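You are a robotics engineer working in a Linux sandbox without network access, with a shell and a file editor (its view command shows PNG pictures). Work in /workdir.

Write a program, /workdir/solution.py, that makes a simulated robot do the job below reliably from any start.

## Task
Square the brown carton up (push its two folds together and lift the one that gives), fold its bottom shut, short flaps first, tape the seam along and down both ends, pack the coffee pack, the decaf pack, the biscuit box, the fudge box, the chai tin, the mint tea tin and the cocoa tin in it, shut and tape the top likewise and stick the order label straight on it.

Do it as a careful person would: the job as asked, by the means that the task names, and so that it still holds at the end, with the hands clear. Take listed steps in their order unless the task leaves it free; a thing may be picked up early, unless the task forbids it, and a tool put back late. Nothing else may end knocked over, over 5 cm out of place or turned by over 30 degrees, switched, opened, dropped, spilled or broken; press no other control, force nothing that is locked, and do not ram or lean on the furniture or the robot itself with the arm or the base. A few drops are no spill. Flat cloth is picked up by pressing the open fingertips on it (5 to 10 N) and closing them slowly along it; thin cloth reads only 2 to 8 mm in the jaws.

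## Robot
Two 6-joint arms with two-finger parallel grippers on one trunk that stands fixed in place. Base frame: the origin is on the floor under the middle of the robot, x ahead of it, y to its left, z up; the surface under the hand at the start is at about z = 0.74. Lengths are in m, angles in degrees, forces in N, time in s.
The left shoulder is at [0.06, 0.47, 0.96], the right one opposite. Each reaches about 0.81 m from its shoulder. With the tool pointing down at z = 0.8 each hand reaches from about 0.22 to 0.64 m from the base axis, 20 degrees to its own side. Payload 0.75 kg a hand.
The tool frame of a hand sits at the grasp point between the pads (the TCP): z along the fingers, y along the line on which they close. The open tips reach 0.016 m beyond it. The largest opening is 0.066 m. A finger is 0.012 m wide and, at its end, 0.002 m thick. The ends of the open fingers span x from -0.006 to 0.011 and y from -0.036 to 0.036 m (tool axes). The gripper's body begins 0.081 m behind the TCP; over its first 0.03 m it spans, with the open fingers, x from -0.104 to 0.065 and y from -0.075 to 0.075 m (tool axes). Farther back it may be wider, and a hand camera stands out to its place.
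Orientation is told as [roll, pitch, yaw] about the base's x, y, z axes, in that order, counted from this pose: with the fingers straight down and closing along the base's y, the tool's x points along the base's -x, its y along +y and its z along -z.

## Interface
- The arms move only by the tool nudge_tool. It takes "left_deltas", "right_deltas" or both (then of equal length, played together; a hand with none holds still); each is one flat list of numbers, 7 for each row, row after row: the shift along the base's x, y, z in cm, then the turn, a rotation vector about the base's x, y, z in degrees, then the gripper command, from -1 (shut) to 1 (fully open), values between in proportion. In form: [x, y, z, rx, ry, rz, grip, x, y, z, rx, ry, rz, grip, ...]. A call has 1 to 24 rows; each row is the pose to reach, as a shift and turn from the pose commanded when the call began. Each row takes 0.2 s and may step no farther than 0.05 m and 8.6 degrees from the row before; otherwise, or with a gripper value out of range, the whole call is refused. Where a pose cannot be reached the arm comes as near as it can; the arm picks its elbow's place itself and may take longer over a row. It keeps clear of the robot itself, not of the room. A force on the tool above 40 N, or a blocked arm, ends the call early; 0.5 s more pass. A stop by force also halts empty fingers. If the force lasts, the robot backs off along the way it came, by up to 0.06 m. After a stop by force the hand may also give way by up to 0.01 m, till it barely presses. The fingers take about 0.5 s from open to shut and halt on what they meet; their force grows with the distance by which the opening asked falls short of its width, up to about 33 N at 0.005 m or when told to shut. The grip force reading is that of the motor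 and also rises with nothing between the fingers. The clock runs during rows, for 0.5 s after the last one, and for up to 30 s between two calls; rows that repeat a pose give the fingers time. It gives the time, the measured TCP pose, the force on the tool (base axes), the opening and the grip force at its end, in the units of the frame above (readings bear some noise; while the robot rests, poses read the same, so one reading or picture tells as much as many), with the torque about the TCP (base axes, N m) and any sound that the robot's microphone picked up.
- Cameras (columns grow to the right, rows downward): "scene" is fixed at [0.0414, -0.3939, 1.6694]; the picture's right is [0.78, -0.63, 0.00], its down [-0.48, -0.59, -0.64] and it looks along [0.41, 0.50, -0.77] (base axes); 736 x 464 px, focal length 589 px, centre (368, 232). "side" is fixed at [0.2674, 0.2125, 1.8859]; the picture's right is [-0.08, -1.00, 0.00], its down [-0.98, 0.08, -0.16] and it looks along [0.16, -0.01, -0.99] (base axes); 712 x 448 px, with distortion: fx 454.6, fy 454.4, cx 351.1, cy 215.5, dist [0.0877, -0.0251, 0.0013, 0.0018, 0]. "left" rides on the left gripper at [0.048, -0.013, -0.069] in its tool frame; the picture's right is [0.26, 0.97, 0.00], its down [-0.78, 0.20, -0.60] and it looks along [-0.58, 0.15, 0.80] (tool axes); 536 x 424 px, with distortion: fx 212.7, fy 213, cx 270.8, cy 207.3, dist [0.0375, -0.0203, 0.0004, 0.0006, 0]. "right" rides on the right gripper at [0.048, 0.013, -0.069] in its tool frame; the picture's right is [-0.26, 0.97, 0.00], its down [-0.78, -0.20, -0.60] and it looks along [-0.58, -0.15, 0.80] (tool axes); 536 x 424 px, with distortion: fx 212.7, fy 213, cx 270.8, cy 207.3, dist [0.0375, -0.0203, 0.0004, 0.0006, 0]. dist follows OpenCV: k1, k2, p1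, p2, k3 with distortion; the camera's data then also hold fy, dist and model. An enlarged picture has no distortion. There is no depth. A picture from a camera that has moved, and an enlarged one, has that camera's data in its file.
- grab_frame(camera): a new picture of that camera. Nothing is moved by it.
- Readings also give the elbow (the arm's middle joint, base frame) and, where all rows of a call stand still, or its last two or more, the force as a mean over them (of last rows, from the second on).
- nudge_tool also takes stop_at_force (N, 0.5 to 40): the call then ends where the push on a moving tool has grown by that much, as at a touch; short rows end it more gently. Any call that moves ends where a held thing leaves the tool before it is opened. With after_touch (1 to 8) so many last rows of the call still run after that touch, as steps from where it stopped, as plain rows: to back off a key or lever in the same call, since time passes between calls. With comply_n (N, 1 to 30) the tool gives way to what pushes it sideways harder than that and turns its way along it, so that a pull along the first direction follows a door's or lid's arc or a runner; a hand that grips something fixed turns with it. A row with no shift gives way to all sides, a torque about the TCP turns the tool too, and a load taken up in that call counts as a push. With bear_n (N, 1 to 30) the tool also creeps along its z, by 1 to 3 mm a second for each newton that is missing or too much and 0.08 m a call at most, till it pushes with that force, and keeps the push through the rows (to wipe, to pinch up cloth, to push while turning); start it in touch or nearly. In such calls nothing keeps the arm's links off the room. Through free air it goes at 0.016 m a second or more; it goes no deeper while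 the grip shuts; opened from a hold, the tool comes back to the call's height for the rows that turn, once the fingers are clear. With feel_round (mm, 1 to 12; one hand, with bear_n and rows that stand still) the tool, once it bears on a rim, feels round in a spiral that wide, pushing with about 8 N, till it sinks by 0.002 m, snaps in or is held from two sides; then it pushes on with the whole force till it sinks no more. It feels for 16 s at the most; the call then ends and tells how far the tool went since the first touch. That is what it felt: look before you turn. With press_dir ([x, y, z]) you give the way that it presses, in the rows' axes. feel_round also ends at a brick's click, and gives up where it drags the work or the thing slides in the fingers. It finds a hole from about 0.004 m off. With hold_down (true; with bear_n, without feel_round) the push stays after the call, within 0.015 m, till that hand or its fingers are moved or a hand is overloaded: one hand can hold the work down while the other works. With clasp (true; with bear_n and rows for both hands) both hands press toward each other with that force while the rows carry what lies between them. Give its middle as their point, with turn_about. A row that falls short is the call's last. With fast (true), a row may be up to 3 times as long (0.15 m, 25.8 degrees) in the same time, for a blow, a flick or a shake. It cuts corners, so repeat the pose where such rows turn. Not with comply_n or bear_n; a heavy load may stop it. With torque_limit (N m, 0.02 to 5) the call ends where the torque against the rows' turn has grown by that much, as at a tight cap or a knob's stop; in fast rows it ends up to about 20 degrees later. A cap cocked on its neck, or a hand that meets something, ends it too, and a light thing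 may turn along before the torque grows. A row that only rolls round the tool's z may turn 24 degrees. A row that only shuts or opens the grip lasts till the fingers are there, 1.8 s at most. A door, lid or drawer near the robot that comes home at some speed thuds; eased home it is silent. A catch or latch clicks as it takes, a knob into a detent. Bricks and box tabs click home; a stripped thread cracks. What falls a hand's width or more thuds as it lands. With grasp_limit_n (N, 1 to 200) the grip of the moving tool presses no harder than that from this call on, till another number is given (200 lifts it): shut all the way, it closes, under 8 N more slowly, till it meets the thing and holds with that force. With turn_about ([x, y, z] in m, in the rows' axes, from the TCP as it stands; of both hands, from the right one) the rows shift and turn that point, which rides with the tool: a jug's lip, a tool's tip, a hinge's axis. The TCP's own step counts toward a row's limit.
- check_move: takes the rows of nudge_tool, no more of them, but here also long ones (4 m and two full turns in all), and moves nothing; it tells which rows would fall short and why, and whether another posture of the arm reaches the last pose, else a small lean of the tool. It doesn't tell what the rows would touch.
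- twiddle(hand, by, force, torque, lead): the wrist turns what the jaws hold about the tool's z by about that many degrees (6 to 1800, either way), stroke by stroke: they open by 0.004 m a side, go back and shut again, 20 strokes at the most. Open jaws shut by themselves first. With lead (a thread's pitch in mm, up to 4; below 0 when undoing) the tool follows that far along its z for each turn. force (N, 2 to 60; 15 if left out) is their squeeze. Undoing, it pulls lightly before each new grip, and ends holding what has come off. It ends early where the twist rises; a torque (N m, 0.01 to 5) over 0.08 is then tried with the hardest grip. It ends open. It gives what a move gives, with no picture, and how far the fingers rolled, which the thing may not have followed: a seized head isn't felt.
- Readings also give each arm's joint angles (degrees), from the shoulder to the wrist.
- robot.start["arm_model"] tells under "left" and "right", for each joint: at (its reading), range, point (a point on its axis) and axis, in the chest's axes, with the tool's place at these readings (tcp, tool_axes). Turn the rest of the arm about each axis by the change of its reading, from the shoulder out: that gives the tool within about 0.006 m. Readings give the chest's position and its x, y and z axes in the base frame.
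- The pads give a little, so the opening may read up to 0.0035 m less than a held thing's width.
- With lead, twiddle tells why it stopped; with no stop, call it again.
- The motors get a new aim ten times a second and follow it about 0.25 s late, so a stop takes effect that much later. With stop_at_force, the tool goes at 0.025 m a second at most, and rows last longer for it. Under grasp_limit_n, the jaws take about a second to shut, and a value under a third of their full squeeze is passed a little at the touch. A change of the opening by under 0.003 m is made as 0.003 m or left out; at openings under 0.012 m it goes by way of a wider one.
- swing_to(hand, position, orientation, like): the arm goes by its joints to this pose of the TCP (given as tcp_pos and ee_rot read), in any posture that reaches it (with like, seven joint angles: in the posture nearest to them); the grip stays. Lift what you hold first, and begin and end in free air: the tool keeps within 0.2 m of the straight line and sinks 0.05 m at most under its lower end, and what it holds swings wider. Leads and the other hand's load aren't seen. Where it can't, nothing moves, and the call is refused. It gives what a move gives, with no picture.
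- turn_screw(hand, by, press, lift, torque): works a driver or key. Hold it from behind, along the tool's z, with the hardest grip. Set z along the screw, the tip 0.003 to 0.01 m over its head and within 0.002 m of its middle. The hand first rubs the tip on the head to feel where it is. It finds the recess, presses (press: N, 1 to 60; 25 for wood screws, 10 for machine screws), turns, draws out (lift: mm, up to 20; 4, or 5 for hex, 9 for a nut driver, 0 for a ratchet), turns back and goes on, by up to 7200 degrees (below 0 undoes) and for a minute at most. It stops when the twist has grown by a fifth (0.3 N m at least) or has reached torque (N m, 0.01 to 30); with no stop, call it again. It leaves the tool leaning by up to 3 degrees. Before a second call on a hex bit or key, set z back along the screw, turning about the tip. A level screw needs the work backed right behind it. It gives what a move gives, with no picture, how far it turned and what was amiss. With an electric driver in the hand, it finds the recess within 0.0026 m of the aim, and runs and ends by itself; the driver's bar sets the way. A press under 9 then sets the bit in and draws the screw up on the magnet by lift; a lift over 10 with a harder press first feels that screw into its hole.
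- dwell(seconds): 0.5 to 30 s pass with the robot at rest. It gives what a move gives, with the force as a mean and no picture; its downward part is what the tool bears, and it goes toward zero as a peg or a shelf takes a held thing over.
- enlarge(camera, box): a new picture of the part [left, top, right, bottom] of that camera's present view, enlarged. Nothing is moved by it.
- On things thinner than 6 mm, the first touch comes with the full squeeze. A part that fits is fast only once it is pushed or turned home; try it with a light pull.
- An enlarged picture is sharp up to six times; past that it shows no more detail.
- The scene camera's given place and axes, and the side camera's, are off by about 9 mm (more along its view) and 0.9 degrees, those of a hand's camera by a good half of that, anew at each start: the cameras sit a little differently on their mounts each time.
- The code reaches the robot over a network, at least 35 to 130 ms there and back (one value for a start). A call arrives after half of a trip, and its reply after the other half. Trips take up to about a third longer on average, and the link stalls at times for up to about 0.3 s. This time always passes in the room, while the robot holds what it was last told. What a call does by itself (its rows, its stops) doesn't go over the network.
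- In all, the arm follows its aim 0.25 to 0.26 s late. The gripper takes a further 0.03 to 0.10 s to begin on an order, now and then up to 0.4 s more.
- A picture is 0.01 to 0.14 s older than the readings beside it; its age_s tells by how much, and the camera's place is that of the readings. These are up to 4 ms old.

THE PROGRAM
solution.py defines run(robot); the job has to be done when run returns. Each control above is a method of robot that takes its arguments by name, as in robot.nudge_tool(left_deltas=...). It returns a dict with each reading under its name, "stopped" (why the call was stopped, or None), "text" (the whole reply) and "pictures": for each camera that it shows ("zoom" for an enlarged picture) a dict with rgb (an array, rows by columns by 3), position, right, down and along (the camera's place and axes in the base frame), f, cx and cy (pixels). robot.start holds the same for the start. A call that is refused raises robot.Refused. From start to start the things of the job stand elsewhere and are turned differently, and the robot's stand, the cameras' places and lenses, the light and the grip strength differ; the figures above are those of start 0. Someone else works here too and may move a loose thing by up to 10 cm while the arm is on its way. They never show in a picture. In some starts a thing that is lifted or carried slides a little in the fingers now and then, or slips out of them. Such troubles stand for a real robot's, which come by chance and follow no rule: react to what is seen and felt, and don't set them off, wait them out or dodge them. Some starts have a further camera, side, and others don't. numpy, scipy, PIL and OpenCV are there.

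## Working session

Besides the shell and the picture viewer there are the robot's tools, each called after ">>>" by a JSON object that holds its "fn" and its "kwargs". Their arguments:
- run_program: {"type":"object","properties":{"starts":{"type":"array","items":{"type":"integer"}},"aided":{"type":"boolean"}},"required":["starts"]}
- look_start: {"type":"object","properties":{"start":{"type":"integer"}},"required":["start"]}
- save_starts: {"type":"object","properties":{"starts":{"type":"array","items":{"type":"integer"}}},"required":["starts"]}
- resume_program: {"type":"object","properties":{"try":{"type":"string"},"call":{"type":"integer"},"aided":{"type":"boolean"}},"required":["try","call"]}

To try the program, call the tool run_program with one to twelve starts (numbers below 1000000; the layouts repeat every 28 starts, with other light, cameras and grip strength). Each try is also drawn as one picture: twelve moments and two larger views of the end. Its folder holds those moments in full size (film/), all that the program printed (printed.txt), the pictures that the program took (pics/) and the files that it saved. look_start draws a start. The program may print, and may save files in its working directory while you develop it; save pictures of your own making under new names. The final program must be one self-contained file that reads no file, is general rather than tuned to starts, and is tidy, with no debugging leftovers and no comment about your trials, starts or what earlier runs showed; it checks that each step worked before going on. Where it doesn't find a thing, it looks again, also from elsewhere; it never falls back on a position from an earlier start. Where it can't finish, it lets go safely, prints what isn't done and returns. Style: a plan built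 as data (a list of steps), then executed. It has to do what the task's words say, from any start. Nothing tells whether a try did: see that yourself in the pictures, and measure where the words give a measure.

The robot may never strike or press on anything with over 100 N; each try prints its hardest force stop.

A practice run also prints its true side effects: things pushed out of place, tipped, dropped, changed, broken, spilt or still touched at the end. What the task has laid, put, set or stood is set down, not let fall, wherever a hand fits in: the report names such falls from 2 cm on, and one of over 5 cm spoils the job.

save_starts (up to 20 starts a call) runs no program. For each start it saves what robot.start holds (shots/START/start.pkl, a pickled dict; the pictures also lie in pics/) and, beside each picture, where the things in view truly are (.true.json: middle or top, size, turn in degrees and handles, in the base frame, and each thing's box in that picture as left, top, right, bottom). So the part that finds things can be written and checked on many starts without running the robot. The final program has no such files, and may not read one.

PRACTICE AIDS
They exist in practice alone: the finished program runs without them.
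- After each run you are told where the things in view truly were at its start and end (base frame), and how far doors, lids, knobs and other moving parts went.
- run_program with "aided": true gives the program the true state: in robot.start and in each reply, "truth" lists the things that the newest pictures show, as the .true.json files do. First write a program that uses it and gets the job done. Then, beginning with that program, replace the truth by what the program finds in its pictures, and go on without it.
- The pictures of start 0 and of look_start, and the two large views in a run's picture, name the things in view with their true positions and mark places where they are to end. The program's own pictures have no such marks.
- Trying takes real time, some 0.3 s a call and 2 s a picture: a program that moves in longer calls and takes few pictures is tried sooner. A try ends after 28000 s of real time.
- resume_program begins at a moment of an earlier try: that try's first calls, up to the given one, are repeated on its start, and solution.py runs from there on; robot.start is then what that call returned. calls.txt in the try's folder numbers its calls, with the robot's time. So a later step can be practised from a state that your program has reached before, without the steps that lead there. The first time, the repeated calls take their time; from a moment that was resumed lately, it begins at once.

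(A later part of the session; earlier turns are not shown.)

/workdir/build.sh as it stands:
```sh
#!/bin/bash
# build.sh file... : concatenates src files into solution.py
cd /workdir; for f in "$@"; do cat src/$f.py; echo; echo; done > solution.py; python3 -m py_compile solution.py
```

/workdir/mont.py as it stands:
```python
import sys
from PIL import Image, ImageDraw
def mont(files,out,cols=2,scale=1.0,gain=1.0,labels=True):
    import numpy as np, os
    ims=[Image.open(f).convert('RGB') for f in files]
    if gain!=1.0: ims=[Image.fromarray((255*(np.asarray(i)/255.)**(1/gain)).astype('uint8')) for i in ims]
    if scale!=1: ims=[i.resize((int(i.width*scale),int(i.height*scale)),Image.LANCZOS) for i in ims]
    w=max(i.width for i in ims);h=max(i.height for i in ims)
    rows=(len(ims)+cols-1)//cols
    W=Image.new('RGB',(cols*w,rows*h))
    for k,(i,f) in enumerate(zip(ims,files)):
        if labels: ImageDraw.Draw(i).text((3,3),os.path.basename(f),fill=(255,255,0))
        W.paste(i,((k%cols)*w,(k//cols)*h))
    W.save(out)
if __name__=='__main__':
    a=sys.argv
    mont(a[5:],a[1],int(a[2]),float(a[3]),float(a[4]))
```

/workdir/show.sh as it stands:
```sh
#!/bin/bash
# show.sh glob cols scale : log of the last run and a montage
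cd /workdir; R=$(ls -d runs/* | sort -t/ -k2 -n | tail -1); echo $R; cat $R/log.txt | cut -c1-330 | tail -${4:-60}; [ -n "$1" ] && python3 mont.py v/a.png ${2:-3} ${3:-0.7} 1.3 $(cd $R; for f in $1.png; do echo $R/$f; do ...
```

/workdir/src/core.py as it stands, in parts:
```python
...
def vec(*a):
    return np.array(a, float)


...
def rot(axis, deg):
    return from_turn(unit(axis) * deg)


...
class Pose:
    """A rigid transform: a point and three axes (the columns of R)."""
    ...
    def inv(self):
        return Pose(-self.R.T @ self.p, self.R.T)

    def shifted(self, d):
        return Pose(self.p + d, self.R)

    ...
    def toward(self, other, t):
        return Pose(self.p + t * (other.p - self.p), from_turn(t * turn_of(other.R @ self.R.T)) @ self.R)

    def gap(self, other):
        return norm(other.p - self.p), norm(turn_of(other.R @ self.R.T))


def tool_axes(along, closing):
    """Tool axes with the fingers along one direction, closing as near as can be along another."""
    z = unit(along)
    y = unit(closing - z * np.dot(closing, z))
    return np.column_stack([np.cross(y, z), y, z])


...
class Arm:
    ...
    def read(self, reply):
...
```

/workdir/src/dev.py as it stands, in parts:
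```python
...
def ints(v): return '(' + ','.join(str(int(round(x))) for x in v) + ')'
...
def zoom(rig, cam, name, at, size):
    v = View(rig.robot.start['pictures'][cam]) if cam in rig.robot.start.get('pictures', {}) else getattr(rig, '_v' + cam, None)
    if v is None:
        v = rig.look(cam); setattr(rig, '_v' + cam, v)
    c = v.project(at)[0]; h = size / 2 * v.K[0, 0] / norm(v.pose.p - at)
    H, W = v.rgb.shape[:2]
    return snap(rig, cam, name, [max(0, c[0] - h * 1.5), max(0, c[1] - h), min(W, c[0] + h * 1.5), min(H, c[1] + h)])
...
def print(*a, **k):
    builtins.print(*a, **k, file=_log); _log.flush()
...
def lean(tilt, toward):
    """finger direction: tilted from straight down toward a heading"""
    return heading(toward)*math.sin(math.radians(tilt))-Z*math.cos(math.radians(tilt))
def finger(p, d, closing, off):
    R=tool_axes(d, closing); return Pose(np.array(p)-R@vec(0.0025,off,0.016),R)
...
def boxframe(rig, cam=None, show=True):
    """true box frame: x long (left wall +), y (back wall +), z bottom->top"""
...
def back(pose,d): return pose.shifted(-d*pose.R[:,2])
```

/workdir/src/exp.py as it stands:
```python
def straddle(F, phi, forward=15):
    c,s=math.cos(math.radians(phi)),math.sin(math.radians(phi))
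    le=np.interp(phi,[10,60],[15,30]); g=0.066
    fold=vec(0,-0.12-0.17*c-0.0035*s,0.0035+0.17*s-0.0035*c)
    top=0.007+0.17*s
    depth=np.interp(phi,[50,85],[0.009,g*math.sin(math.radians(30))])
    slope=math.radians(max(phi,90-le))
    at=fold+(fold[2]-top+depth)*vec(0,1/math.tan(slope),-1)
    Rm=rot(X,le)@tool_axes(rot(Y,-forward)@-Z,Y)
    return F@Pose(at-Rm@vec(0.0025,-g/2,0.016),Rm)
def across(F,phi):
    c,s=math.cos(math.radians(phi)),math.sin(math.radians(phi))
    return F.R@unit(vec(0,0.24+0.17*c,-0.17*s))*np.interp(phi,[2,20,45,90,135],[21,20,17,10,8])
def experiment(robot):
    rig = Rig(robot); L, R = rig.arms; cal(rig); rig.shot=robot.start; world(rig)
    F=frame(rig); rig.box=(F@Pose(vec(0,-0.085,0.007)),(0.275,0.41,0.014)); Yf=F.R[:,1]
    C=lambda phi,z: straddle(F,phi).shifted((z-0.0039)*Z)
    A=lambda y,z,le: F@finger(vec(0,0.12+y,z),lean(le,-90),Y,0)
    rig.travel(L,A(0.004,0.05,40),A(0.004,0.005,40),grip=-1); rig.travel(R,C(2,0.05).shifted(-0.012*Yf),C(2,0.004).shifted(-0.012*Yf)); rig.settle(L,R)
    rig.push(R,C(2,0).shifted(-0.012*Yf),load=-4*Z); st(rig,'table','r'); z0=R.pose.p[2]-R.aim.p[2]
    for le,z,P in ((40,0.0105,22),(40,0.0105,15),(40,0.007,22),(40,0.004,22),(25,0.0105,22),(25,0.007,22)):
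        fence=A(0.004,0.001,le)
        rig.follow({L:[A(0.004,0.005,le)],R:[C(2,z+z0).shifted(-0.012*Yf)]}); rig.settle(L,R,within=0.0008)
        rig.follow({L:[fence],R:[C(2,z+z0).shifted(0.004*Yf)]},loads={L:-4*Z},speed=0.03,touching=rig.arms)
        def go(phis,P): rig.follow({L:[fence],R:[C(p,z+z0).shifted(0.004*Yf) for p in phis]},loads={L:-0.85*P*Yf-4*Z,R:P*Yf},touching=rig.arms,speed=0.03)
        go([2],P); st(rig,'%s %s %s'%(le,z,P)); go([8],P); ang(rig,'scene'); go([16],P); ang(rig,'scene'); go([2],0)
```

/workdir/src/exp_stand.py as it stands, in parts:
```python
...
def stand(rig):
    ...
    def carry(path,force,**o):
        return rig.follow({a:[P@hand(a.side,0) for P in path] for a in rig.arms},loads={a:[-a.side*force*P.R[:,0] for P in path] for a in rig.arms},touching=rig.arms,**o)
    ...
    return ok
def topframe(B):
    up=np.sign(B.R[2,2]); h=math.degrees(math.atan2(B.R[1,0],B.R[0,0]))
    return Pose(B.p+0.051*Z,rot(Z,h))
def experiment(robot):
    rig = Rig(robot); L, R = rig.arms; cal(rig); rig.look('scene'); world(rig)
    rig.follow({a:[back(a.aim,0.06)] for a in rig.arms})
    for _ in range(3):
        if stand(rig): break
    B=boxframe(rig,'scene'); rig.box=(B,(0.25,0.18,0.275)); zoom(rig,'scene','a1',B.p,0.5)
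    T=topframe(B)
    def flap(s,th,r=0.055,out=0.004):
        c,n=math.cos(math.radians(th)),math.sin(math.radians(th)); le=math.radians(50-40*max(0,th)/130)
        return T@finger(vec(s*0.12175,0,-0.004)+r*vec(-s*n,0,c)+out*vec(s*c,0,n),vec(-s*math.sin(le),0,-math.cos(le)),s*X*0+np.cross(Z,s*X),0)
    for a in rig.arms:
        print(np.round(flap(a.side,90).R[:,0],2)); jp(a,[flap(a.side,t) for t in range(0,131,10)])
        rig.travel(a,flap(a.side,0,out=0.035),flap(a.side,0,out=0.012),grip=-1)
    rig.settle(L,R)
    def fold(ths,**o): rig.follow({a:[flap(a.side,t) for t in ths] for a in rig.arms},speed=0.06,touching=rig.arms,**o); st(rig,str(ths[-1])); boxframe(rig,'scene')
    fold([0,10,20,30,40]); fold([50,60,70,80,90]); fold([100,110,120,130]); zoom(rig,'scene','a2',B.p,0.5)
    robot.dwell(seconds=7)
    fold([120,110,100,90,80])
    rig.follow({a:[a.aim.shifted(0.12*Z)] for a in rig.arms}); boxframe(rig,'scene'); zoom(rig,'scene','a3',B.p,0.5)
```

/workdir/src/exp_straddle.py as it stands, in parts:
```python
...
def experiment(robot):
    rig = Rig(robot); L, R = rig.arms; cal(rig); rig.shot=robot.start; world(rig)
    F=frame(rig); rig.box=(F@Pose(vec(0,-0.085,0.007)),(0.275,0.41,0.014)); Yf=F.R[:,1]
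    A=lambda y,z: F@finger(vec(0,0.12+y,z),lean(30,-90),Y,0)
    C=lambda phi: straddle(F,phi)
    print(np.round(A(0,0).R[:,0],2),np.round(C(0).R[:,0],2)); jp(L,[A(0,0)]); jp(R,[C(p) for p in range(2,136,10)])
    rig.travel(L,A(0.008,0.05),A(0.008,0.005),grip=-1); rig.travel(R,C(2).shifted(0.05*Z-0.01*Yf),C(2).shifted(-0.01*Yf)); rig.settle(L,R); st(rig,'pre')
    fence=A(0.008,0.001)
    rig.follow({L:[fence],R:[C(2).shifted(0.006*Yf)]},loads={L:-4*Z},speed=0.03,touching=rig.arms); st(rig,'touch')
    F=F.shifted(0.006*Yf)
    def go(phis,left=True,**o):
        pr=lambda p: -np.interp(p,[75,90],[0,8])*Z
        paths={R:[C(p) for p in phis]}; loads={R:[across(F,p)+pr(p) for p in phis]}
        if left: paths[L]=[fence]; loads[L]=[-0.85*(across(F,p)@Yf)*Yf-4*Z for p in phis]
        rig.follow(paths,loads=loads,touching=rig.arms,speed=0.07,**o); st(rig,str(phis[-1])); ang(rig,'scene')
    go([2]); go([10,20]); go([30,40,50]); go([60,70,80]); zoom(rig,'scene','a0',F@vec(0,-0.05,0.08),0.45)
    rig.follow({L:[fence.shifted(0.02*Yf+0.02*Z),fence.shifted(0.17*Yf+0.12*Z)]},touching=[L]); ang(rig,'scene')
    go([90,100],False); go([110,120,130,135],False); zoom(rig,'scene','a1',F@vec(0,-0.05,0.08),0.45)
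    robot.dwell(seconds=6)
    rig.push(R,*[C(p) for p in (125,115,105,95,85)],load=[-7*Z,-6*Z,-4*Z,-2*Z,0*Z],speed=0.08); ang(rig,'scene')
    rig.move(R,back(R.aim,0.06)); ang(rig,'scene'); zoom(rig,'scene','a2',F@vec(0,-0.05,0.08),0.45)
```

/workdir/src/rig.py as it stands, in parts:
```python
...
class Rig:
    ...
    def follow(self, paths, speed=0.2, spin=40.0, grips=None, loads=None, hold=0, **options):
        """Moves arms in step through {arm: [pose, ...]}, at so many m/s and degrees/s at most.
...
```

```bash
cd /workdir; ./show.sh
```

```text
runs/046_start4
table t=11.4 | r s(5,3,-4) p(400,-359,767) e(2,-1,3) r1.5 F(-14,-4,23) o65.7
40 0.0105 22 t=18.6 | l s(4,-4,7) p(405,49,754) e(2,0,1) r0.6 F(0,19,4) o0.0 | r s(5,1,-3) p(398,-344,777) e(-1,-1,-1) r1.1 F(-5,-25,4) o66.0
    box ([0.402, -0.081, 0.742], -90.0, 0) backB=0.0 backW=171.8 leftT=0.0 leftW=8.2 rightB=-0.0 rightT=-0.0
    box ([0.402, -0.081, 0.742], -90.0, 0) backW=163.4 leftT=0.0 leftW=16.6 rightB=-0.0 rightT=-0.0 rightW=16.6
40 0.0105 15 t=30.6 | l s(5,-4,7) p(405,49,754) e(2,0,1) r0.7 F(-1,16,4) o0.0 | r s(4,0,-2) p(396,-344,778) e(-2,-1,0) r1.0 F(-6,-17,4) o66.0
    box ([0.404, -0.081, 0.742], -91.0, 0) backB=0.0 backW=172.3 leftW=7.7 rightB=-0.0 rightT=-0.0 rightW=7.7
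    box ([0.405, -0.081, 0.742], -90.0, 0) backW=163.6 leftB=0.0 leftW=16.4 rightB=-0.0 rightT=-0.0 rightW=16.4
40 0.007 22 t=43.8 | l s(6,-4,8) p(406,51,752) e(3,2,-2) r0.3 F(-5,25,6) o0.0 | r s(5,1,-3) p(397,-342,774) e(-1,0,0) r1.4 F(-3,-22,2) o66.0
    box ([0.406, -0.08, 0.742], -91.0, 0) backW=172.0 leftB=0.0 leftW=8.0 rightB=-0.0 rightT=-0.0 rightW=8.0
    box ([0.407, -0.079, 0.742], -91.0, 0) backW=163.7 leftB=0.0 leftW=16.3 rightB=-0.0 rightT=-0.0 rightW=16.3
40 0.004 22 t=56.5 | l s(3,-5,8) p(402,50,752) e(0,1,-1) r0.7 F(-2,21,5) o0.0 | r s(5,2,-2) p(399,-344,771) e(1,-1,0) r0.6 F(-2,-22,1) o66.0
    box ([0.409, -0.081, 0.742], -92.0, 0) backW=171.6 leftB=0.0 leftW=8.4 rightB=-0.0 rightT=-0.0 rightW=8.4
    box ([0.409, -0.081, 0.742], -91.0, 0) backW=162.8 leftB=0.0 leftW=17.2 rightB=-0.0 rightT=-0.0 rightW=17.2
25 0.0105 22 t=69.3 | l s(5,-4,6) p(403,46,754) e(0,0,-2) r0.6 F(-7,27,7) o0.0 | r s(5,1,-2) p(399,-344,777) e(0,-1,0) r1.2 F(-6,-24,3) o66.0
    box ([0.409, -0.082, 0.742], -91.0, 0) backB=0.0 backW=171.8 leftB=0.0 leftW=8.2 rightB=-0.0 rightT=-0.0
    box ([0.41, -0.081, 0.742], -91.0, 0) backW=162.9 leftB=0.0 leftW=17.1 rightB=-0.0 rightT=-0.0 rightW=17.1
25 0.007 22 t=82.2 | l s(5,-5,7) p(407,42,761) e(4,-3,5) r1.3 F(-1,22,10) o0.0 | r s(6,0,-3) p(399,-346,774) e(1,-3,0) r0.9 F(-4,-22,1) o66.0
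    box ([0.412, -0.084, 0.742], -92.0, 0) backW=171.9 leftB=0.0 leftW=8.1 rightB=-0.0 rightT=-0.0 rightW=8.1
    box ([0.412, -0.084, 0.742], -92.0, 0) backW=163.7 leftB=0.0 leftW=16.3 rightB=-0.0 rightT=-0.0 rightW=16.3
```

```bash
cd /workdir; cp src/exp_straddle.py src/exp.py; python3 - <<'EOF'
s=open('src/exp.py').read()
s=s.replace("[0.009,g*","[0.0035,g*").replace("[21,20,17,10,8]","[17,16,14,9,7]")
s=s.replace("C=lambda phi: straddle(F,phi)","C=lambda phi: straddle(F,phi).shifted(0.002*Z)").replace("A(0.008,0.001)","A(0.004,0.002)").replace("0.006*Yf","0.003*Yf").replace("lean(30,-90)","lean(28,-90)")
open('src/exp.py','w').write(s)
EOF
./build.sh core see calib rig dev exp
```

```text
(no output)
```

>>> {"fn": "run_program", "kwargs": {"starts": [4], "aided": true}}

```text
start 4: the program ran to its end; ended at 20 s after 13 calls; force stops 1, the hardest at 44 N; side effects: tp carton right is still touched; tp carton back is still touched; tp carton left is still touched; picture: runs/047_start4/film.png
truly, at the start (base frame, m): brown carton middle [0.4, -0.085, 0.742], turned -90.0 degrees; coffee pack middle [0.304, 0.172, 0.757], turned -114.0 degrees; brown carton inside top [0.355, -0.085, 0.828], turned -90.0 degrees; decaf pack middle [0.42, 0.333, 0.757], turned 74.0 degrees; biscuit box middle [0.461, 0.151, 0.755], turned 24.0 degrees; fudge box middle [0.603, -0.041, 0.754], turned -148.0 degrees; chai tin middle [0.575, 0.096, 0.758], turned 164.0 degrees; mint tea tin middle [0.5, 0.245, 0.758], turned 106.0 degrees; cocoa tin middle [0.618, 0.211, 0.758], turned 14.0 degrees; order label middle [0.645, -0.47, 0.815], turned -90.0 degrees; brown carton left bottom flap middle [0.31, -0.05, 0.749], turned to 0.0 degrees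 (shut 90.0, open 0.0); brown carton front bottom flap middle [0.306, -0.085, 0.742], turned to 0.0 degrees (shut 90.0, open 0.0); brown carton left wall middle [0.4, -0.05, 0.749], turned to 2.0 degrees (shut 90.0, open 0.0); brown carton back bottom flap middle [0.306, -0.255, 0.752], turned to 0.0 degrees (shut 90.0, open 0.0); brown carton back wall middle [0.4, -0.255, 0.752], turned to 178.0 degrees (shut 90.0, open 0.0); brown carton left top flap middle [0.49, -0.05, 0.749], turned to 0.0 degrees (shut 90.0, open 0.0)
truly, at the end (base frame, m): brown carton middle [0.41, -0.082, 0.742], turned -88.0 degrees; coffee pack middle [0.304, 0.172, 0.757], turned -114.0 degrees; brown carton inside top [0.365, -0.083, 0.829], turned -88.0 degrees; decaf pack middle [0.42, 0.333, 0.757], turned 74.0 degrees; biscuit box middle [0.461, 0.151, 0.755], turned 24.0 degrees; fudge box middle [0.603, -0.041, 0.754], turned -148.0 degrees; chai tin middle [0.575, 0.096, 0.758], turned 164.0 degrees; mint tea tin middle [0.5, 0.245, 0.758], turned 106.0 degrees; cocoa tin middle [0.618, 0.211, 0.758], turned 14.0 degrees; order label middle [0.645, -0.47, 0.815], turned -90.0 degrees; brown carton left wall middle [0.407, 0.02, 0.827], turned to 76.5 degrees (shut 90.0, open 0.0); brown carton back wall middle [0.411, -0.122, 0.911], turned to 103.5 degrees (shut 90.0, open 0.0); brown carton right wall middle [0.414, -0.223, 0.826], turned to 76.5 degrees (shut 90.0, open 0.0); brown carton left bottom flap middle [0.317, 0.018, 0.827], turned to 0.0 degrees (shut 90.0, open 0.0); brown carton left top flap middle [0.496, 0.023, 0.827], turned to 0.0 degrees (shut 90.0, open 0.0); brown carton back bottom flap middle [0.317, -0.124, 0.911], turned to 0.0 degrees (shut 90.0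, open 0.0)
truly, parts that move: brown carton left bottom flap turns from 90 (shut) to 0 (open) degrees: 0 at the start, 0 to 0 on the way, 0 at the end; brown carton front bottom flap turns from 90 (shut) to 0 (open) degrees: 0 at the start, 0 to 0 on the way, 0 at the end; brown carton left wall turns from 90 (shut) to 0 (open) degrees: 2 at the start, 2 to 76.5 on the way, 76.5 at the end; brown carton back bottom flap turns from 90 (shut) to 0 (open) degrees: 0 at the start, 0 to 0 on the way, 0 at the end; brown carton back wall turns from 90 (shut) to 0 (open) degrees: 178 at the start, 103.5 to 178 on the way, 103.5 at the end; brown carton left top flap turns from 90 (shut) to 0 (open) degrees: 0 at the start, 0 to 0 on the way, 0 at the end; brown carton front top flap turns from 90 (shut) to 0 (open) degrees: 0 at the start, 0 to 0 on the way, 0 at the end; brown carton right wall turns from 90 (shut) to 0 (open) degrees: 2 at the start, 2 to 76.5 on the way, 76.5 at the end
```

```bash
cd /workdir; ./show.sh 'a?' 3 0.6
```

```text
runs/047_start4
[-1. -0. -0.] [-0.97  0.07 -0.25]
  jp left (45,45,87,35,33,21) (45,45,87,35,33,21) min (45,45,87,35,33,21) max (45,45,87,35,33,21) slack 25
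  jp right (13,19,133,49,15,-30) (42,20,108,29,24,23) min (13,0,108,29,15,-30) max (42,20,133,49,36,23) slack 6
pre t=9.3 | l s(3,-4,5) p(403,50,759) e(1,0,0) r0.3 F(-5,5,2) o0.0 | r s(4,3,-3) p(398,-359,776) e(0,-1,1) r0.4 F(-3,-1,3) o66.0
touch t=10.6 | l s(3,-4,5) p(401,50,754) e(-2,3,-2) r0.7 F(-7,9,9) o0.0 | r s(4,3,-3) p(398,-345,775) e(0,0,0) r0.4 F(-4,-2,2) o66.0
2 t=12.5 | l s(3,-4,5) p(404,48,754) e(2,2,-2) r0.6 F(0,16,6) o0.0 | r s(4,3,-3) p(398,-343,775) e(0,2,0) r0.9 F(-3,-20,3) o66.0
    box ([0.402, -0.08, 0.742], -90.0, 0) backW=177.9 leftB=0.0 leftT=0.0 leftW=2.1 rightB=-0.0 rightT=-0.0
20 t=14.3 | l s(3,-4,5) p(405,48,754) e(2,2,-2) r0.3 F(-2,16,6) o0.0 | r s(4,3,-3) p(396,-335,828) e(-2,3,-1) r1.4 F(-3,-16,0) o66.0
    box ([0.402, -0.081, 0.742], -91.0, 0) backW=160.2 leftT=0.0 leftW=19.8 rightB=-0.0 rightT=-0.0 rightW=19.8
50 t=16.9 | l s(3,-4,5) p(405,48,754) e(2,2,-2) r0.3 F(-4,17,4) o0.0 | r s(4,3,-3) p(399,-286,909) e(0,7,4) r1.1 F(0,-9,5) o66.0
    box ([0.403, -0.082, 0.742], -90.0, 0) backW=127.4 leftB=0.0 leftT=0.0 leftW=52.6 rightB=-0.0 rightW=52.6
  >> t=19.4 stopped in row 8 (right hand): the force on the tool passed its limit at 44 N (the readings are from after the stop); the commanded pose is now the measured one
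STOP t=19.4 | l s(3,-4,5) p(406,50,754) e(0,0,0) r0.0 F(-2,3,4) o0.0 | r s(4,3,-3) p(410,-224,942) e(0,0,0) r0.0 F(5,1,2) o66.0
    box ([0.41, -0.082, 0.742], -88.0, 0) backB=0.0 backW=103.5 leftB=0.0 leftT=0.0 leftW=76.5 rightW=76.5
```

View /workdir/v/a.png

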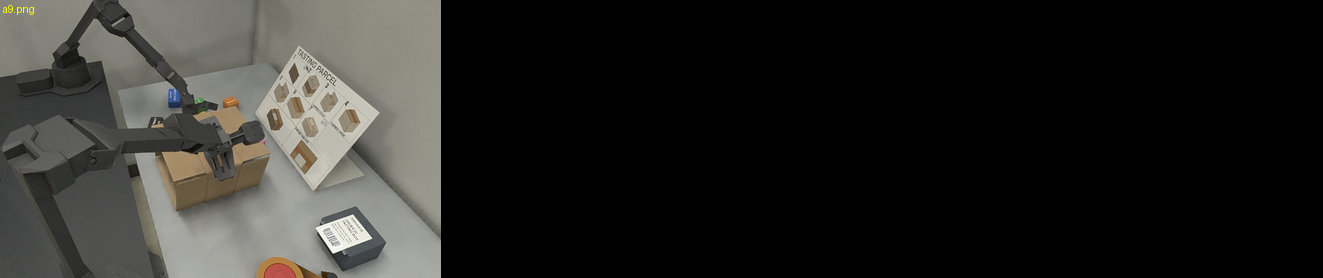

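```bash
cd /workdir; python3 - <<'EOF'
s=open('src/exp.py').read()
a=s.index('def straddle'); b=s.index('def across')
s='''def straddle(F, phi, forward=15):
    c,s=math.cos(math.radians(phi)),math.sin(math.radians(phi))
    le=np.interp(phi,[10,90],[15,40]); g=0.066
    at=vec(0,-0.12-0.17*c,0.0045+0.17*s)
    Rm=rot(X,le)@tool_axes(rot(Y,-forward)@-Z,Y)
    return F@Pose(at-Rm@vec(0.0025,-g/2,0.016),Rm)
'''+s[b:]
s=s.replace("[17,16,14,9,7]","[16,14,10,6,5]").replace("[75,90],[0,8]","[70,85],[0,7]")
open('src/exp.py','w').write(s)
EOF
./build.sh core see calib rig dev exp
```

```text
(no output)
```

>>> {"fn": "run_program", "kwargs": {"starts": [4], "aided": true}}

```text
start 4: the program ran to its end; ended at 39 s after 28 calls; force stops 0; side effects: none; picture: runs/048_start4/film.png
truly, at the start (base frame, m): brown carton middle [0.4, -0.085, 0.742], turned -90.0 degrees; coffee pack middle [0.304, 0.172, 0.757], turned -114.0 degrees; brown carton inside top [0.355, -0.085, 0.828], turned -90.0 degrees; decaf pack middle [0.42, 0.333, 0.757], turned 74.0 degrees; biscuit box middle [0.461, 0.151, 0.755], turned 24.0 degrees; fudge box middle [0.603, -0.041, 0.754], turned -148.0 degrees; chai tin middle [0.575, 0.096, 0.758], turned 164.0 degrees; mint tea tin middle [0.5, 0.245, 0.758], turned 106.0 degrees; cocoa tin middle [0.618, 0.211, 0.758], turned 14.0 degrees; order label middle [0.645, -0.47, 0.815], turned -90.0 degrees; brown carton left bottom flap middle [0.31, -0.05, 0.749], turned to 0.0 degrees (shut 90.0, open 0.0); brown carton front bottom flap middle [0.306, -0.085, 0.742], turned to 0.0 degrees (shut 90.0, open 0.0); brown carton left wall middle [0.4, -0.05, 0.749], turned to 2.0 degrees (shut 90.0, open 0.0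); brown carton back bottom flap middle [0.306, -0.255, 0.752], turned to 0.0 degrees (shut 90.0, open 0.0); brown carton back wall middle [0.4, -0.255, 0.752], turned to 178.0 degrees (shut 90.0, open 0.0); brown carton left top flap middle [0.49, -0.05, 0.749], turned to 0.0 degrees (shut 90.0, open 0.0)
truly, at the end (base frame, m): brown carton middle [0.403, -0.007, 0.742], turned -92.0 degrees; coffee pack middle [0.304, 0.172, 0.757], turned -114.0 degrees; brown carton inside top [0.358, -0.006, 0.828], turned -92.0 degrees; decaf pack middle [0.42, 0.333, 0.757], turned 74.0 degrees; biscuit box middle [0.463, 0.156, 0.755], turned 20.0 degrees; fudge box middle [0.603, -0.041, 0.754], turned -148.0 degrees; chai tin middle [0.575, 0.096, 0.758], turned 164.0 degrees; mint tea tin middle [0.5, 0.245, 0.758], turned 106.0 degrees; cocoa tin middle [0.618, 0.211, 0.758], turned 14.0 degrees; order label middle [0.645, -0.47, 0.815], turned -90.0 degrees; brown carton back wall middle [0.399, -0.167, 0.803], turned to 160.4 degrees (shut 90.0, open 0.0); brown carton left wall middle [0.404, 0.034, 0.774], turned to 19.6 degrees (shut 90.0, open 0.0); brown carton back bottom flap middle [0.305, -0.164, 0.803], turned to 0.0 degrees (shut 90.0, open 0.0); brown carton right wall middle [0.398, -0.208, 0.77], turned to 19.6 degrees (shut 90.0, open 0.0); brown carton left bottom flap middle [0.314, 0.036, 0.774], turned to -0.0 degrees (shut 90.0, open 0.0); brown carton back top flap middle [0.493, -0.169, 0.803], turned to 0.0 degrees (shut 90.0, open 0.0)
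truly, parts that move: brown carton left bottom flap turns from 90 (shut) to 0 (open) degrees: 0 at the start, 0 to 0 on the way, -0 at the end; brown carton front bottom flap turns from 90 (shut) to 0 (open) degrees: 0 at the start, 0 to 0.1 on the way, 0.1 at the end; brown carton left wall turns from 90 (shut) to 0 (open) degrees: 2 at the start, 2 to 78.8 on the way, 19.6 at the end; brown carton back bottom flap turns from 90 (shut) to 0 (open) degrees: 0 at the start, 0 to 0 on the way, 0 at the end; brown carton back wall turns from 90 (shut) to 0 (open) degrees: 178 at the start, 101.2 to 178 on the way, 160.4 at the end; brown carton left top flap turns from 90 (shut) to 0 (open) degrees: 0 at the start, 0 to 0 on the way, 0 at the end; brown carton front top flap turns from 90 (shut) to 0 (open) degrees: 0 at the start, 0 to 0 on the way, 0 at the end; brown carton right wall turns from 90 (shut) to 0 (open) degrees: 2 at the start, 2 to 78.8 on the way, 19.6 at the end
```

```bash
cd /workdir; ./show.sh 'a?' 3 0.6
```

```text
runs/048_start4
[-1. -0. -0.] [-0.97  0.07 -0.25]
  jp left (45,45,87,35,33,21) (45,45,87,35,33,21) min (45,45,87,35,33,21) max (45,45,87,35,33,21) slack 25
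  jp right (13,18,133,48,15,-29) (42,18,107,50,23,7) min (13,0,107,37,15,-29) max (42,18,133,53,37,7) slack 7
pre t=10.2 | l s(4,-4,6) p(401,50,759) e(-2,0,-1) r0.5 F(2,-1,1) o0.0 | r s(5,3,-3) p(399,-357,778) e(0,1,1) r0.2 F(-4,-1,2) o66.0
touch t=11.5 | l s(4,-4,6) p(401,48,754) e(-2,2,-2) r0.7 F(-7,7,7) o0.0 | r s(5,3,-3) p(399,-345,776) e(1,-1,0) r0.4 F(-5,-2,2) o66.0
2 t=13.3 | l s(4,-4,6) p(402,47,754) e(0,1,-2) r0.7 F(-4,18,4) o0.0 | r s(5,3,-3) p(400,-344,777) e(2,0,0) r1.1 F(-3,-16,4) o66.0
    box ([0.401, -0.081, 0.742], -90.0, 0) backW=178.0 leftB=0.0 leftT=0.0 leftW=2.0 rightB=-0.0 rightT=-0.0
20 t=15.1 | l s(4,-4,6) p(403,48,754) e(0,1,-2) r0.5 F(-3,16,6) o0.0 | r s(5,3,-3) p(399,-335,828) e(0,0,-2) r0.6 F(-2,-14,-2) o66.0
    box ([0.402, -0.08, 0.742], -90.0, 0) backW=160.5 leftT=0.0 leftW=19.5 rightB=-0.0 rightT=-0.0 rightW=19.5
50 t=17.7 | l s(4,-4,6) p(403,48,754) e(1,1,-2) r0.6 F(-2,10,6) o0.0 | r s(5,3,-3) p(400,-286,909) e(2,4,3) r0.9 F(-3,-8,4) o66.0
    box ([0.402, -0.082, 0.742], -90.0, 0) backW=127.5 leftB=0.0 leftT=0.0 leftW=52.5 rightB=-0.0 rightW=52.5
80 t=20.3 | l s(4,-4,6) p(408,52,754) e(6,6,-2) r1.9 F(-5,13,3) o0.0 | r s(5,3,-3) p(405,-220,945) e(6,-5,-2) r1.1 F(-7,-15,16) o66.0
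    box ([0.408, -0.081, 0.742], -91.0, 0) backB=0.0 backW=101.2 leftB=0.0 leftT=0.0 leftW=78.8 rightW=78.8
    box ([0.403, -0.007, 0.742], -92.0, 0) backB=0.0 backT=0.0 backW=160.4 rightB=-0.0 rightT=-0.0 rightW=19.6
100 t=24.8 | l s(4,-4,6) p(405,215,878) e(2,-1,2) r0.4 F(5,-3,-3) o0.0 | r s(5,3,-3) p(389,-153,931) e(-9,5,-16) r2.9 F(-5,-4,0) o66.0
    box ([0.403, -0.007, 0.742], -92.0, 0) backB=0.0 backT=0.0 backW=160.4 rightB=-0.0 rightT=-0.0 rightW=19.6
135 t=27.9 | l s(4,-4,6) p(404,216,879) e(2,-1,2) r0.4 F(5,-2,-4) o0.0 | r s(5,3,-3) p(389,-66,881) e(-9,1,-19) r2.7 F(-4,-4,0) o66.0
    box ([0.403, -0.007, 0.742], -92.0, 0) backB=0.0 backT=0.0 backW=160.4 frontB=0.1 leftB=-0.0 leftW=19.6
    box ([0.403, -0.007, 0.742], -92.0, 0) backB=0.0 backT=0.0 backW=160.4 rightB=-0.0 rightT=-0.0 rightW=19.6
    box ([0.403, -0.007, 0.742], -92.0, 0) backB=0.0 backT=0.0 backW=160.4 leftB=-0.0 leftW=19.6 rightW=19.6
```

View /workdir/v/a.png

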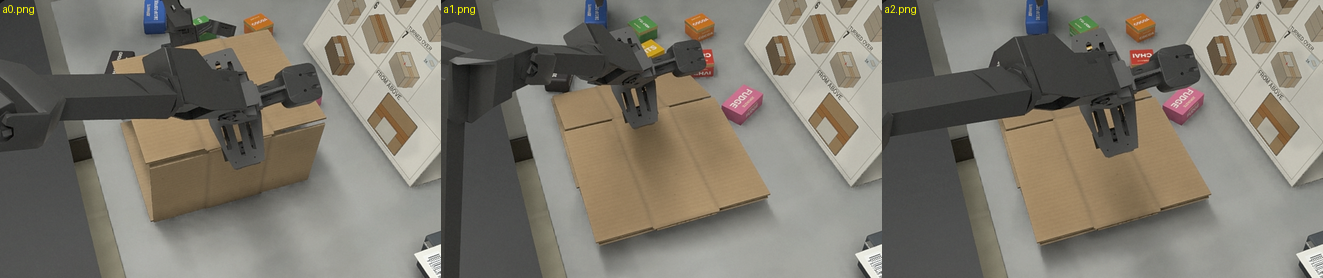

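```bash
cd /workdir; python3 - <<'EOF'
s=open('src/exp.py').read()
s=s.replace("    fence=A(0.004,0.002)\n","""    def fence(p):
        z=np.interp(p,[62,100],[0,0.065])
        return F0@finger(vec(0,0.124-z/math.tan(math.radians(p)),0.002+z),lean(np.interp(p,[62,100],[28,58]),-90),Y,0)
    F0=F
""").replace("L:[fence],R","L:[fence(2)],R").replace("paths[L]=[fence];","paths[L]=[fence(p) for p in phis];").replace("*Yf-4*Z for p","*Yf-np.interp(p,[55,62],[4,0])*Z for p")
s=s.replace("[70,85],[0,7]","[80,100],[0,10]").replace("go([60,70,80]);","go([55,62,70,80]); go([90,100]);")
s=s.replace("[fence.shifted(0.02*Yf+0.02*Z),fence.shifted(0.17*Yf+0.12*Z)]","[L.aim.shifted(0.02*Yf),L.aim.shifted(0.14*Yf+0.06*Z)]").replace("go([90,100],False); ","")
open('src/exp.py','w').write(s)
EOF
./build.sh core see calib rig dev exp
```

```text
(no output)
```

>>> {"fn": "run_program", "kwargs": {"starts": [4], "aided": true}}

```text
start 4: the program ran to its end; ended at 39 s after 27 calls; force stops 0; side effects: none; picture: runs/049_start4/film.png
truly, at the start (base frame, m): brown carton middle [0.4, -0.085, 0.742], turned -90.0 degrees; coffee pack middle [0.304, 0.172, 0.757], turned -114.0 degrees; brown carton inside top [0.355, -0.085, 0.828], turned -90.0 degrees; decaf pack middle [0.42, 0.333, 0.757], turned 74.0 degrees; biscuit box middle [0.461, 0.151, 0.755], turned 24.0 degrees; fudge box middle [0.603, -0.041, 0.754], turned -148.0 degrees; chai tin middle [0.575, 0.096, 0.758], turned 164.0 degrees; mint tea tin middle [0.5, 0.245, 0.758], turned 106.0 degrees; cocoa tin middle [0.618, 0.211, 0.758], turned 14.0 degrees; order label middle [0.645, -0.47, 0.815], turned -90.0 degrees; brown carton left bottom flap middle [0.31, -0.05, 0.749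], turned to 0.0 degrees (shut 90.0, open 0.0); brown carton front bottom flap middle [0.306, -0.085, 0.742], turned to 0.0 degrees (shut 90.0, open 0.0); brown carton left wall middle [0.4, -0.05, 0.749], turned to 2.0 degrees (shut 90.0, open 0.0); brown carton back bottom flap middle [0.306, -0.255, 0.752], turned to 0.0 degrees (shut 90.0, open 0.0); brown carton back wall middle [0.4, -0.255, 0.752], turned to 178.0 degrees (shut 90.0, open 0.0); brown carton left top flap middle [0.49, -0.05, 0.749], turned to 0.0 degrees (shut 90.0, open 0.0)
truly, at the end (base frame, m): brown carton middle [0.399, -0.104, 0.742], turned -90.0 degrees; coffee pack middle [0.304, 0.172, 0.757], turned -114.0 degrees; brown carton inside top [0.354, -0.103, 0.828], turned -90.0 degrees; decaf pack middle [0.42, 0.333, 0.757], turned 74.0 degrees; biscuit box middle [0.461, 0.151, 0.755], turned 24.0 degrees; fudge box middle [0.603, -0.041, 0.754], turned -148.0 degrees; chai tin middle [0.575, 0.096, 0.758], turned 164.0 degrees; mint tea tin middle [0.5, 0.245, 0.758], turned 106.0 degrees; cocoa tin middle [0.618, 0.211, 0.758], turned 14.0 degrees; order label middle [0.645, -0.47, 0.815], turned -90.0 degrees; brown carton back wall middle [0.399, -0.098, 0.915], turned to 88.1 degrees (shut 90.0, open 0.0); brown carton right wall middle [0.398, -0.222, 0.829], turned to 91.9 degrees (shut 90.0, open 0.0); brown carton back bottom flap middle [0.305, -0.097, 0.915], turned to 0.0 degrees (shut 90.0, open 0.0); brown carton right bottom flap middle [0.308, -0.222, 0.829], turned to 0.0 degrees (shut 90.0, open 0.0); brown carton left wall middle [0.399, 0.021, 0.829], turned to 91.9 degrees (shut 90.0, open 0.0); brown carton back top flap middle [0.493, -0.098, 0.915], turned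 to 0.0 degrees (shut 90.0, open 0.0)
truly, parts that move: brown carton left bottom flap turns from 90 (shut) to 0 (open) degrees: 0 at the start, 0 to 0 on the way, -0 at the end; brown carton front bottom flap turns from 90 (shut) to 0 (open) degrees: 0 at the start, 0 to 0 on the way, 0 at the end; brown carton left wall turns from 90 (shut) to 0 (open) degrees: 2 at the start, 2 to 135 on the way, 91.9 at the end; brown carton back bottom flap turns from 90 (shut) to 0 (open) degrees: 0 at the start, 0 to 0 on the way, 0 at the end; brown carton back wall turns from 90 (shut) to 0 (open) degrees: 178 at the start, 45 to 178 on the way, 88.1 at the end; brown carton left top flap turns from 90 (shut) to 0 (open) degrees: 0 at the start, 0 to 0 on the way, -0 at the end; brown carton front top flap turns from 90 (shut) to 0 (open) degrees: 0 at the start, 0 to 0 on the way, 0 at the end; brown carton right wall turns from 90 (shut) to 0 (open) degrees: 2 at the start, 2 to 135 on the way, 91.9 at the end
```

```bash
cd /workdir; ./show.sh 'a?' 3 0.6 | tail -14
```

```text
    box ([0.401, -0.08, 0.742], -90.0, 0) backB=0.0 backW=178.0 leftT=0.0 leftW=2.0 rightB=-0.0 rightT=-0.0
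20 t=14.2 | l s(4,-4,5) p(404,48,754) e(2,1,-2) r0.5 F(-1,16,6) o0.0 | r s(4,3,-3) p(398,-334,830) e(0,1,-1) r0.8 F(-3,-17,0) o66.0
    box ([0.401, -0.08, 0.742], -90.0, 0) backW=159.9 leftT=0.0 leftW=20.1 rightB=-0.0 rightT=-0.0 rightW=20.1
50 t=16.9 | l s(4,-4,5) p(404,48,754) e(2,2,-2) r0.3 F(-3,12,5) o0.0 | r s(4,3,-3) p(400,-286,909) e(2,3,3) r0.9 F(-1,-8,3) o66.0
    box ([0.402, -0.082, 0.742], -90.0, 0) backW=127.6 leftB=0.0 leftT=0.0 leftW=52.4 rightB=-0.0 rightW=52.4
80 t=19.5 | l s(4,-4,5) p(401,43,779) e(-2,-1,-5) r0.5 F(6,-2,-7) o0.0 | r s(4,3,-3) p(399,-206,949) e(0,9,2) r0.7 F(-4,-4,9) o65.4
    box ([0.4, -0.088, 0.757], -89.0, 7) backB=0.0 backW=86.7 leftB=0.0 leftT=0.0 leftW=93.3 rightW=93.3
100 t=21.4 | l s(4,-4,5) p(398,57,816) e(-5,-8,1) r1.0 F(4,-3,-6) o0.0 | r s(4,3,-3) p(389,-149,936) e(-10,8,-11) r1.9 F(-3,-2,7) o65.3
    box ([0.393, -0.111, 0.742], -91.0, 0) backB=0.0 backW=66.0 leftB=-0.0 leftT=-0.0 leftW=114.0 rightW=114.0
    box ([0.393, -0.111, 0.742], -91.0, 0) backB=0.0 backT=0.0 backW=65.9 rightB=-0.0 rightT=-0.0 rightW=114.1
135 t=26.8 | l s(4,-4,5) p(404,201,877) e(1,-3,2) r0.7 F(3,-2,-5) o0.0 | r s(4,3,-3) p(400,-66,902) e(2,1,1) r0.5 F(-8,-11,22) o64.7
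    box ([0.404, -0.079, 0.742], -91.0, 0) backB=0.0 backT=0.0 backW=45.0 leftW=135.0 rightB=-0.0 rightW=135.0
    box ([0.399, -0.104, 0.742], -90.0, 0) backB=0.0 backT=0.0 backW=85.6 rightB=0.0 rightT=0.0 rightW=94.4
    box ([0.399, -0.104, 0.742], -90.0, 0) backB=0.0 backT=0.0 backW=88.1 leftW=91.9 rightB=0.0 rightW=91.9
```

View /workdir/v/a.png

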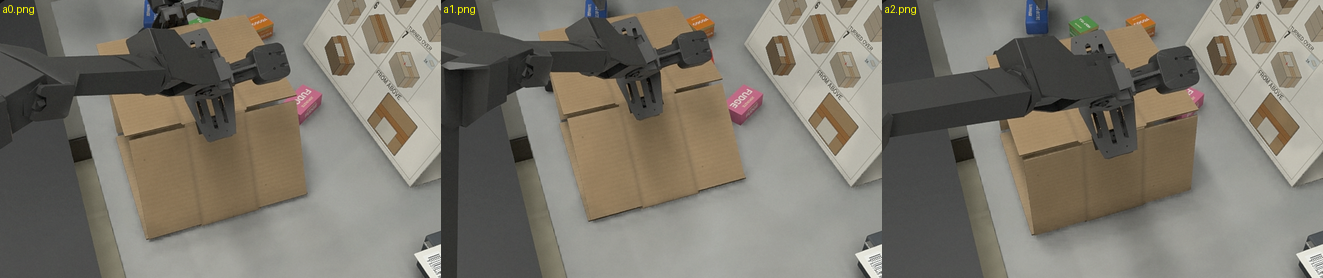

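```bash
cd /workdir; cp src/exp.py src/exp_straddle.py; tail -3 runs/049_start4/calls.txt | cut -c1-100; cp src/exp_stand.py src/exp.py; python3 - <<'EOF'
s=open('src/exp.py').read()
s=s.replace("START=6","START=4").replace("N=12","N=7").replace("    rig.follow({a:[back(a.aim,0.06)] for a in rig.arms})\n","").replace("range(3):","range(1):").replace("if stand(rig): break","if not stand(rig): boxframe(rig,'scene'); return")
open('src/exp.py','w').write(s)
EOF
./build.sh core see calib rig dev exp
```

```text
25 38.0 s nudge_tool
26 38.1 s grab_frame
27 38.5 s enlarge
```

>>> {"fn": "resume_program", "kwargs": {"try": "049_start4", "call": 27, "aided": true}}

```text
start 4: the program ran to its end; ended at 58 s after 15 calls; force stops 0; side effects: none; picture: runs/050_start4/film.png
truly, at the start (base frame, m): brown carton middle [0.4, -0.085, 0.742], turned -90.0 degrees; coffee pack middle [0.304, 0.172, 0.757], turned -114.0 degrees; brown carton inside top [0.355, -0.085, 0.828], turned -90.0 degrees; decaf pack middle [0.42, 0.333, 0.757], turned 74.0 degrees; biscuit box middle [0.461, 0.151, 0.755], turned 24.0 degrees; fudge box middle [0.603, -0.041, 0.754], turned -148.0 degrees; chai tin middle [0.575, 0.096, 0.758], turned 164.0 degrees; mint tea tin middle [0.5, 0.245, 0.758], turned 106.0 degrees; cocoa tin middle [0.618, 0.211, 0.758], turned 14.0 degrees; order label middle [0.645, -0.47, 0.815], turned -90.0 degrees; brown carton left bottom flap middle [0.31, -0.05, 0.749], turned to 0.0 degrees (shut 90.0, open 0.0); brown carton front bottom flap middle [0.306, -0.085, 0.742], turned to 0.0 degrees (shut 90.0, open 0.0); brown carton left wall middle [0.4, -0.05, 0.749], turned to 2.0 degrees (shut 90.0, open 0.0); brown carton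 back bottom flap middle [0.306, -0.255, 0.752], turned to 0.0 degrees (shut 90.0, open 0.0); brown carton back wall middle [0.4, -0.255, 0.752], turned to 178.0 degrees (shut 90.0, open 0.0); brown carton left top flap middle [0.49, -0.05, 0.749], turned to 0.0 degrees (shut 90.0, open 0.0)
truly, at the end (base frame, m): brown carton middle [0.348, -0.019, 0.742], turned -88.0 degrees; coffee pack middle [0.304, 0.172, 0.757], turned -114.0 degrees; brown carton inside top [0.303, -0.021, 0.828], turned -88.0 degrees; decaf pack middle [0.42, 0.333, 0.757], turned 74.0 degrees; biscuit box middle [0.461, 0.151, 0.755], turned 24.0 degrees; fudge box middle [0.603, -0.041, 0.754], turned -148.0 degrees; chai tin middle [0.575, 0.096, 0.758], turned 164.0 degrees; mint tea tin middle [0.5, 0.245, 0.758], turned 106.0 degrees; cocoa tin middle [0.618, 0.211, 0.758], turned 14.0 degrees; order label middle [0.645, -0.47, 0.815], turned -90.0 degrees; brown carton left top flap middle [0.434, 0.088, 0.827], turned to 0.0 degrees (shut 90.0, open 0.0); brown carton right top flap middle [0.442, -0.156, 0.826], turned to -0.0 degrees (shut 90.0, open 0.0); brown carton left wall middle [0.345, 0.085, 0.827], turned to 78.1 degrees (shut 90.0, open 0.0); brown carton right wall middle [0.352, -0.159, 0.827], turned to 78.1 degrees (shut 90.0, open 0.0); brown carton back top flap middle [0.442, -0.052, 0.912], turned to 0.3 degrees (shut 90.0, open 0.0); brown carton back wall middle [0.349, -0.054, 0.912], turned to 101.9 degrees (shut 90.0, open 0.0)
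truly, parts that move: brown carton left bottom flap turns from 90 (shut) to 0 (open) degrees: 0 at the start, 0 to 0 on the way, -0 at the end; brown carton front bottom flap turns from 90 (shut) to 0 (open) degrees: 0 at the start, 0 to 0 on the way, 0 at the end; brown carton left wall turns from 90 (shut) to 0 (open) degrees: 2 at the start, 2 to 135 on the way, 78.1 at the end; brown carton back bottom flap turns from 90 (shut) to 0 (open) degrees: 0 at the start, 0 to 0 on the way, 0 at the end; brown carton back wall turns from 90 (shut) to 0 (open) degrees: 178 at the start, 45 to 178 on the way, 101.9 at the end; brown carton left top flap turns from 90 (shut) to 0 (open) degrees: 0 at the start, 0 to 0 on the way, 0 at the end; brown carton front top flap turns from 90 (shut) to 0 (open) degrees: 0 at the start, 0 to 0 on the way, 0 at the end; brown carton right wall turns from 90 (shut) to 0 (open) degrees: 2 at the start, 2 to 135 on the way, 78.1 at the end
```

```bash
cd /workdir; ./show.sh 'a?' 3 0.6
```

```text
runs/050_start4
    B(399,-101,828) hd89.7 up(100,-1,0) phi91.9 res0.6 backB=0 backT=0 rightB=0
clasp t=49.6 | l s(3,-2,-2) p(398,40,858) e(2,-1,0) r0.5 F(-1,8,3) o0.0 | r s(3,0,-2) p(398,-244,858) e(4,-1,-1) r0.5 F(-3,-8,6) o65.9
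0 gap -0.6
2 gap -0.3
4 gap -0.2
  >> t=55.4 heard: thud
6 gap -17.7
    B(348,-37,827) hd91.7 up(100,3,0) phi78.1 res0.4 backT=0 leftT=0 rightT=0Traceback (most recent call last):
  File "/workdir/mont.py", line 17, in <module>
    mont(a[5:],a[1],int(a[2]),float(a[3]),float(a[4]))
    ~~~~^^^^^^^^^^^^^^^^^^^^^^^^^^^^^^^^^^^^^^^^^^^^^^
  File "/workdir/mont.py", line 5, in mont
    ims=[Image.open(f).convert('RGB') for f in files]
         ~~~~~~~~~~^^^
    fp = builtins.open(filename, "rb")
FileNotFoundError: [Errno 2] No such file or directory: 'runs/050_start4/a?.png'
```

View /workdir/v/a.png

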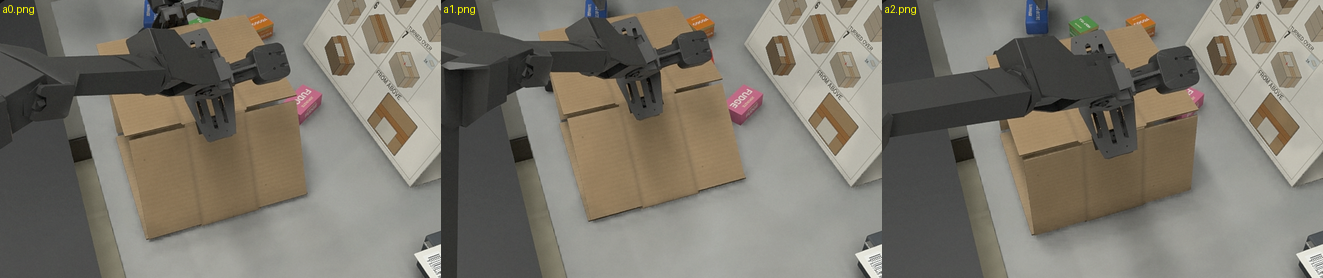

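```bash
cd /workdir; python3 - <<'EOF'
s=open('src/exp.py').read()
a=s.index("    ok=True"); b=s.index("def topframe")
s=s[:a]+'''    P=lambda t: B.toward(E,t).shifted(Z*(0.03+0.04*math.sin(math.pi*t)**0.7-0.01*t))
    carry([B.shifted(0.03*Z)]+[P(t) for t in (0.1,0.2,0.3,0.4)],N,speed=0.1,spin=30)
    for k,t in enumerate(np.arange(0.44,0.75,0.04)):
        carry([P(t)],N,speed=0.1,spin=30); print(t,'gap %.1f'%(1000*(gap()-g)),ints(L.joints),ints(R.joints),ints(L.force),ints(R.force),ints(1000*(L.pose.p-L.aim.p)),ints(1000*(R.pose.p-R.aim.p)))
        Bt=boxframe(rig,'scene'); print('   tips',*[ints(1000*(Bt.inv()@(a.pose@vec(0.0025,y,0.016)))) for a,y in ((L,0),(R,0.033),(R,-0.033))])
        zoom(rig,'scene','a%d'%k,P(t).p,0.5)
        if gap()<g-0.007: break
'''+s[b:]
open('src/exp.py','w').write(s)
EOF
./build.sh core see calib rig dev exp
```

```text
(no output)
```

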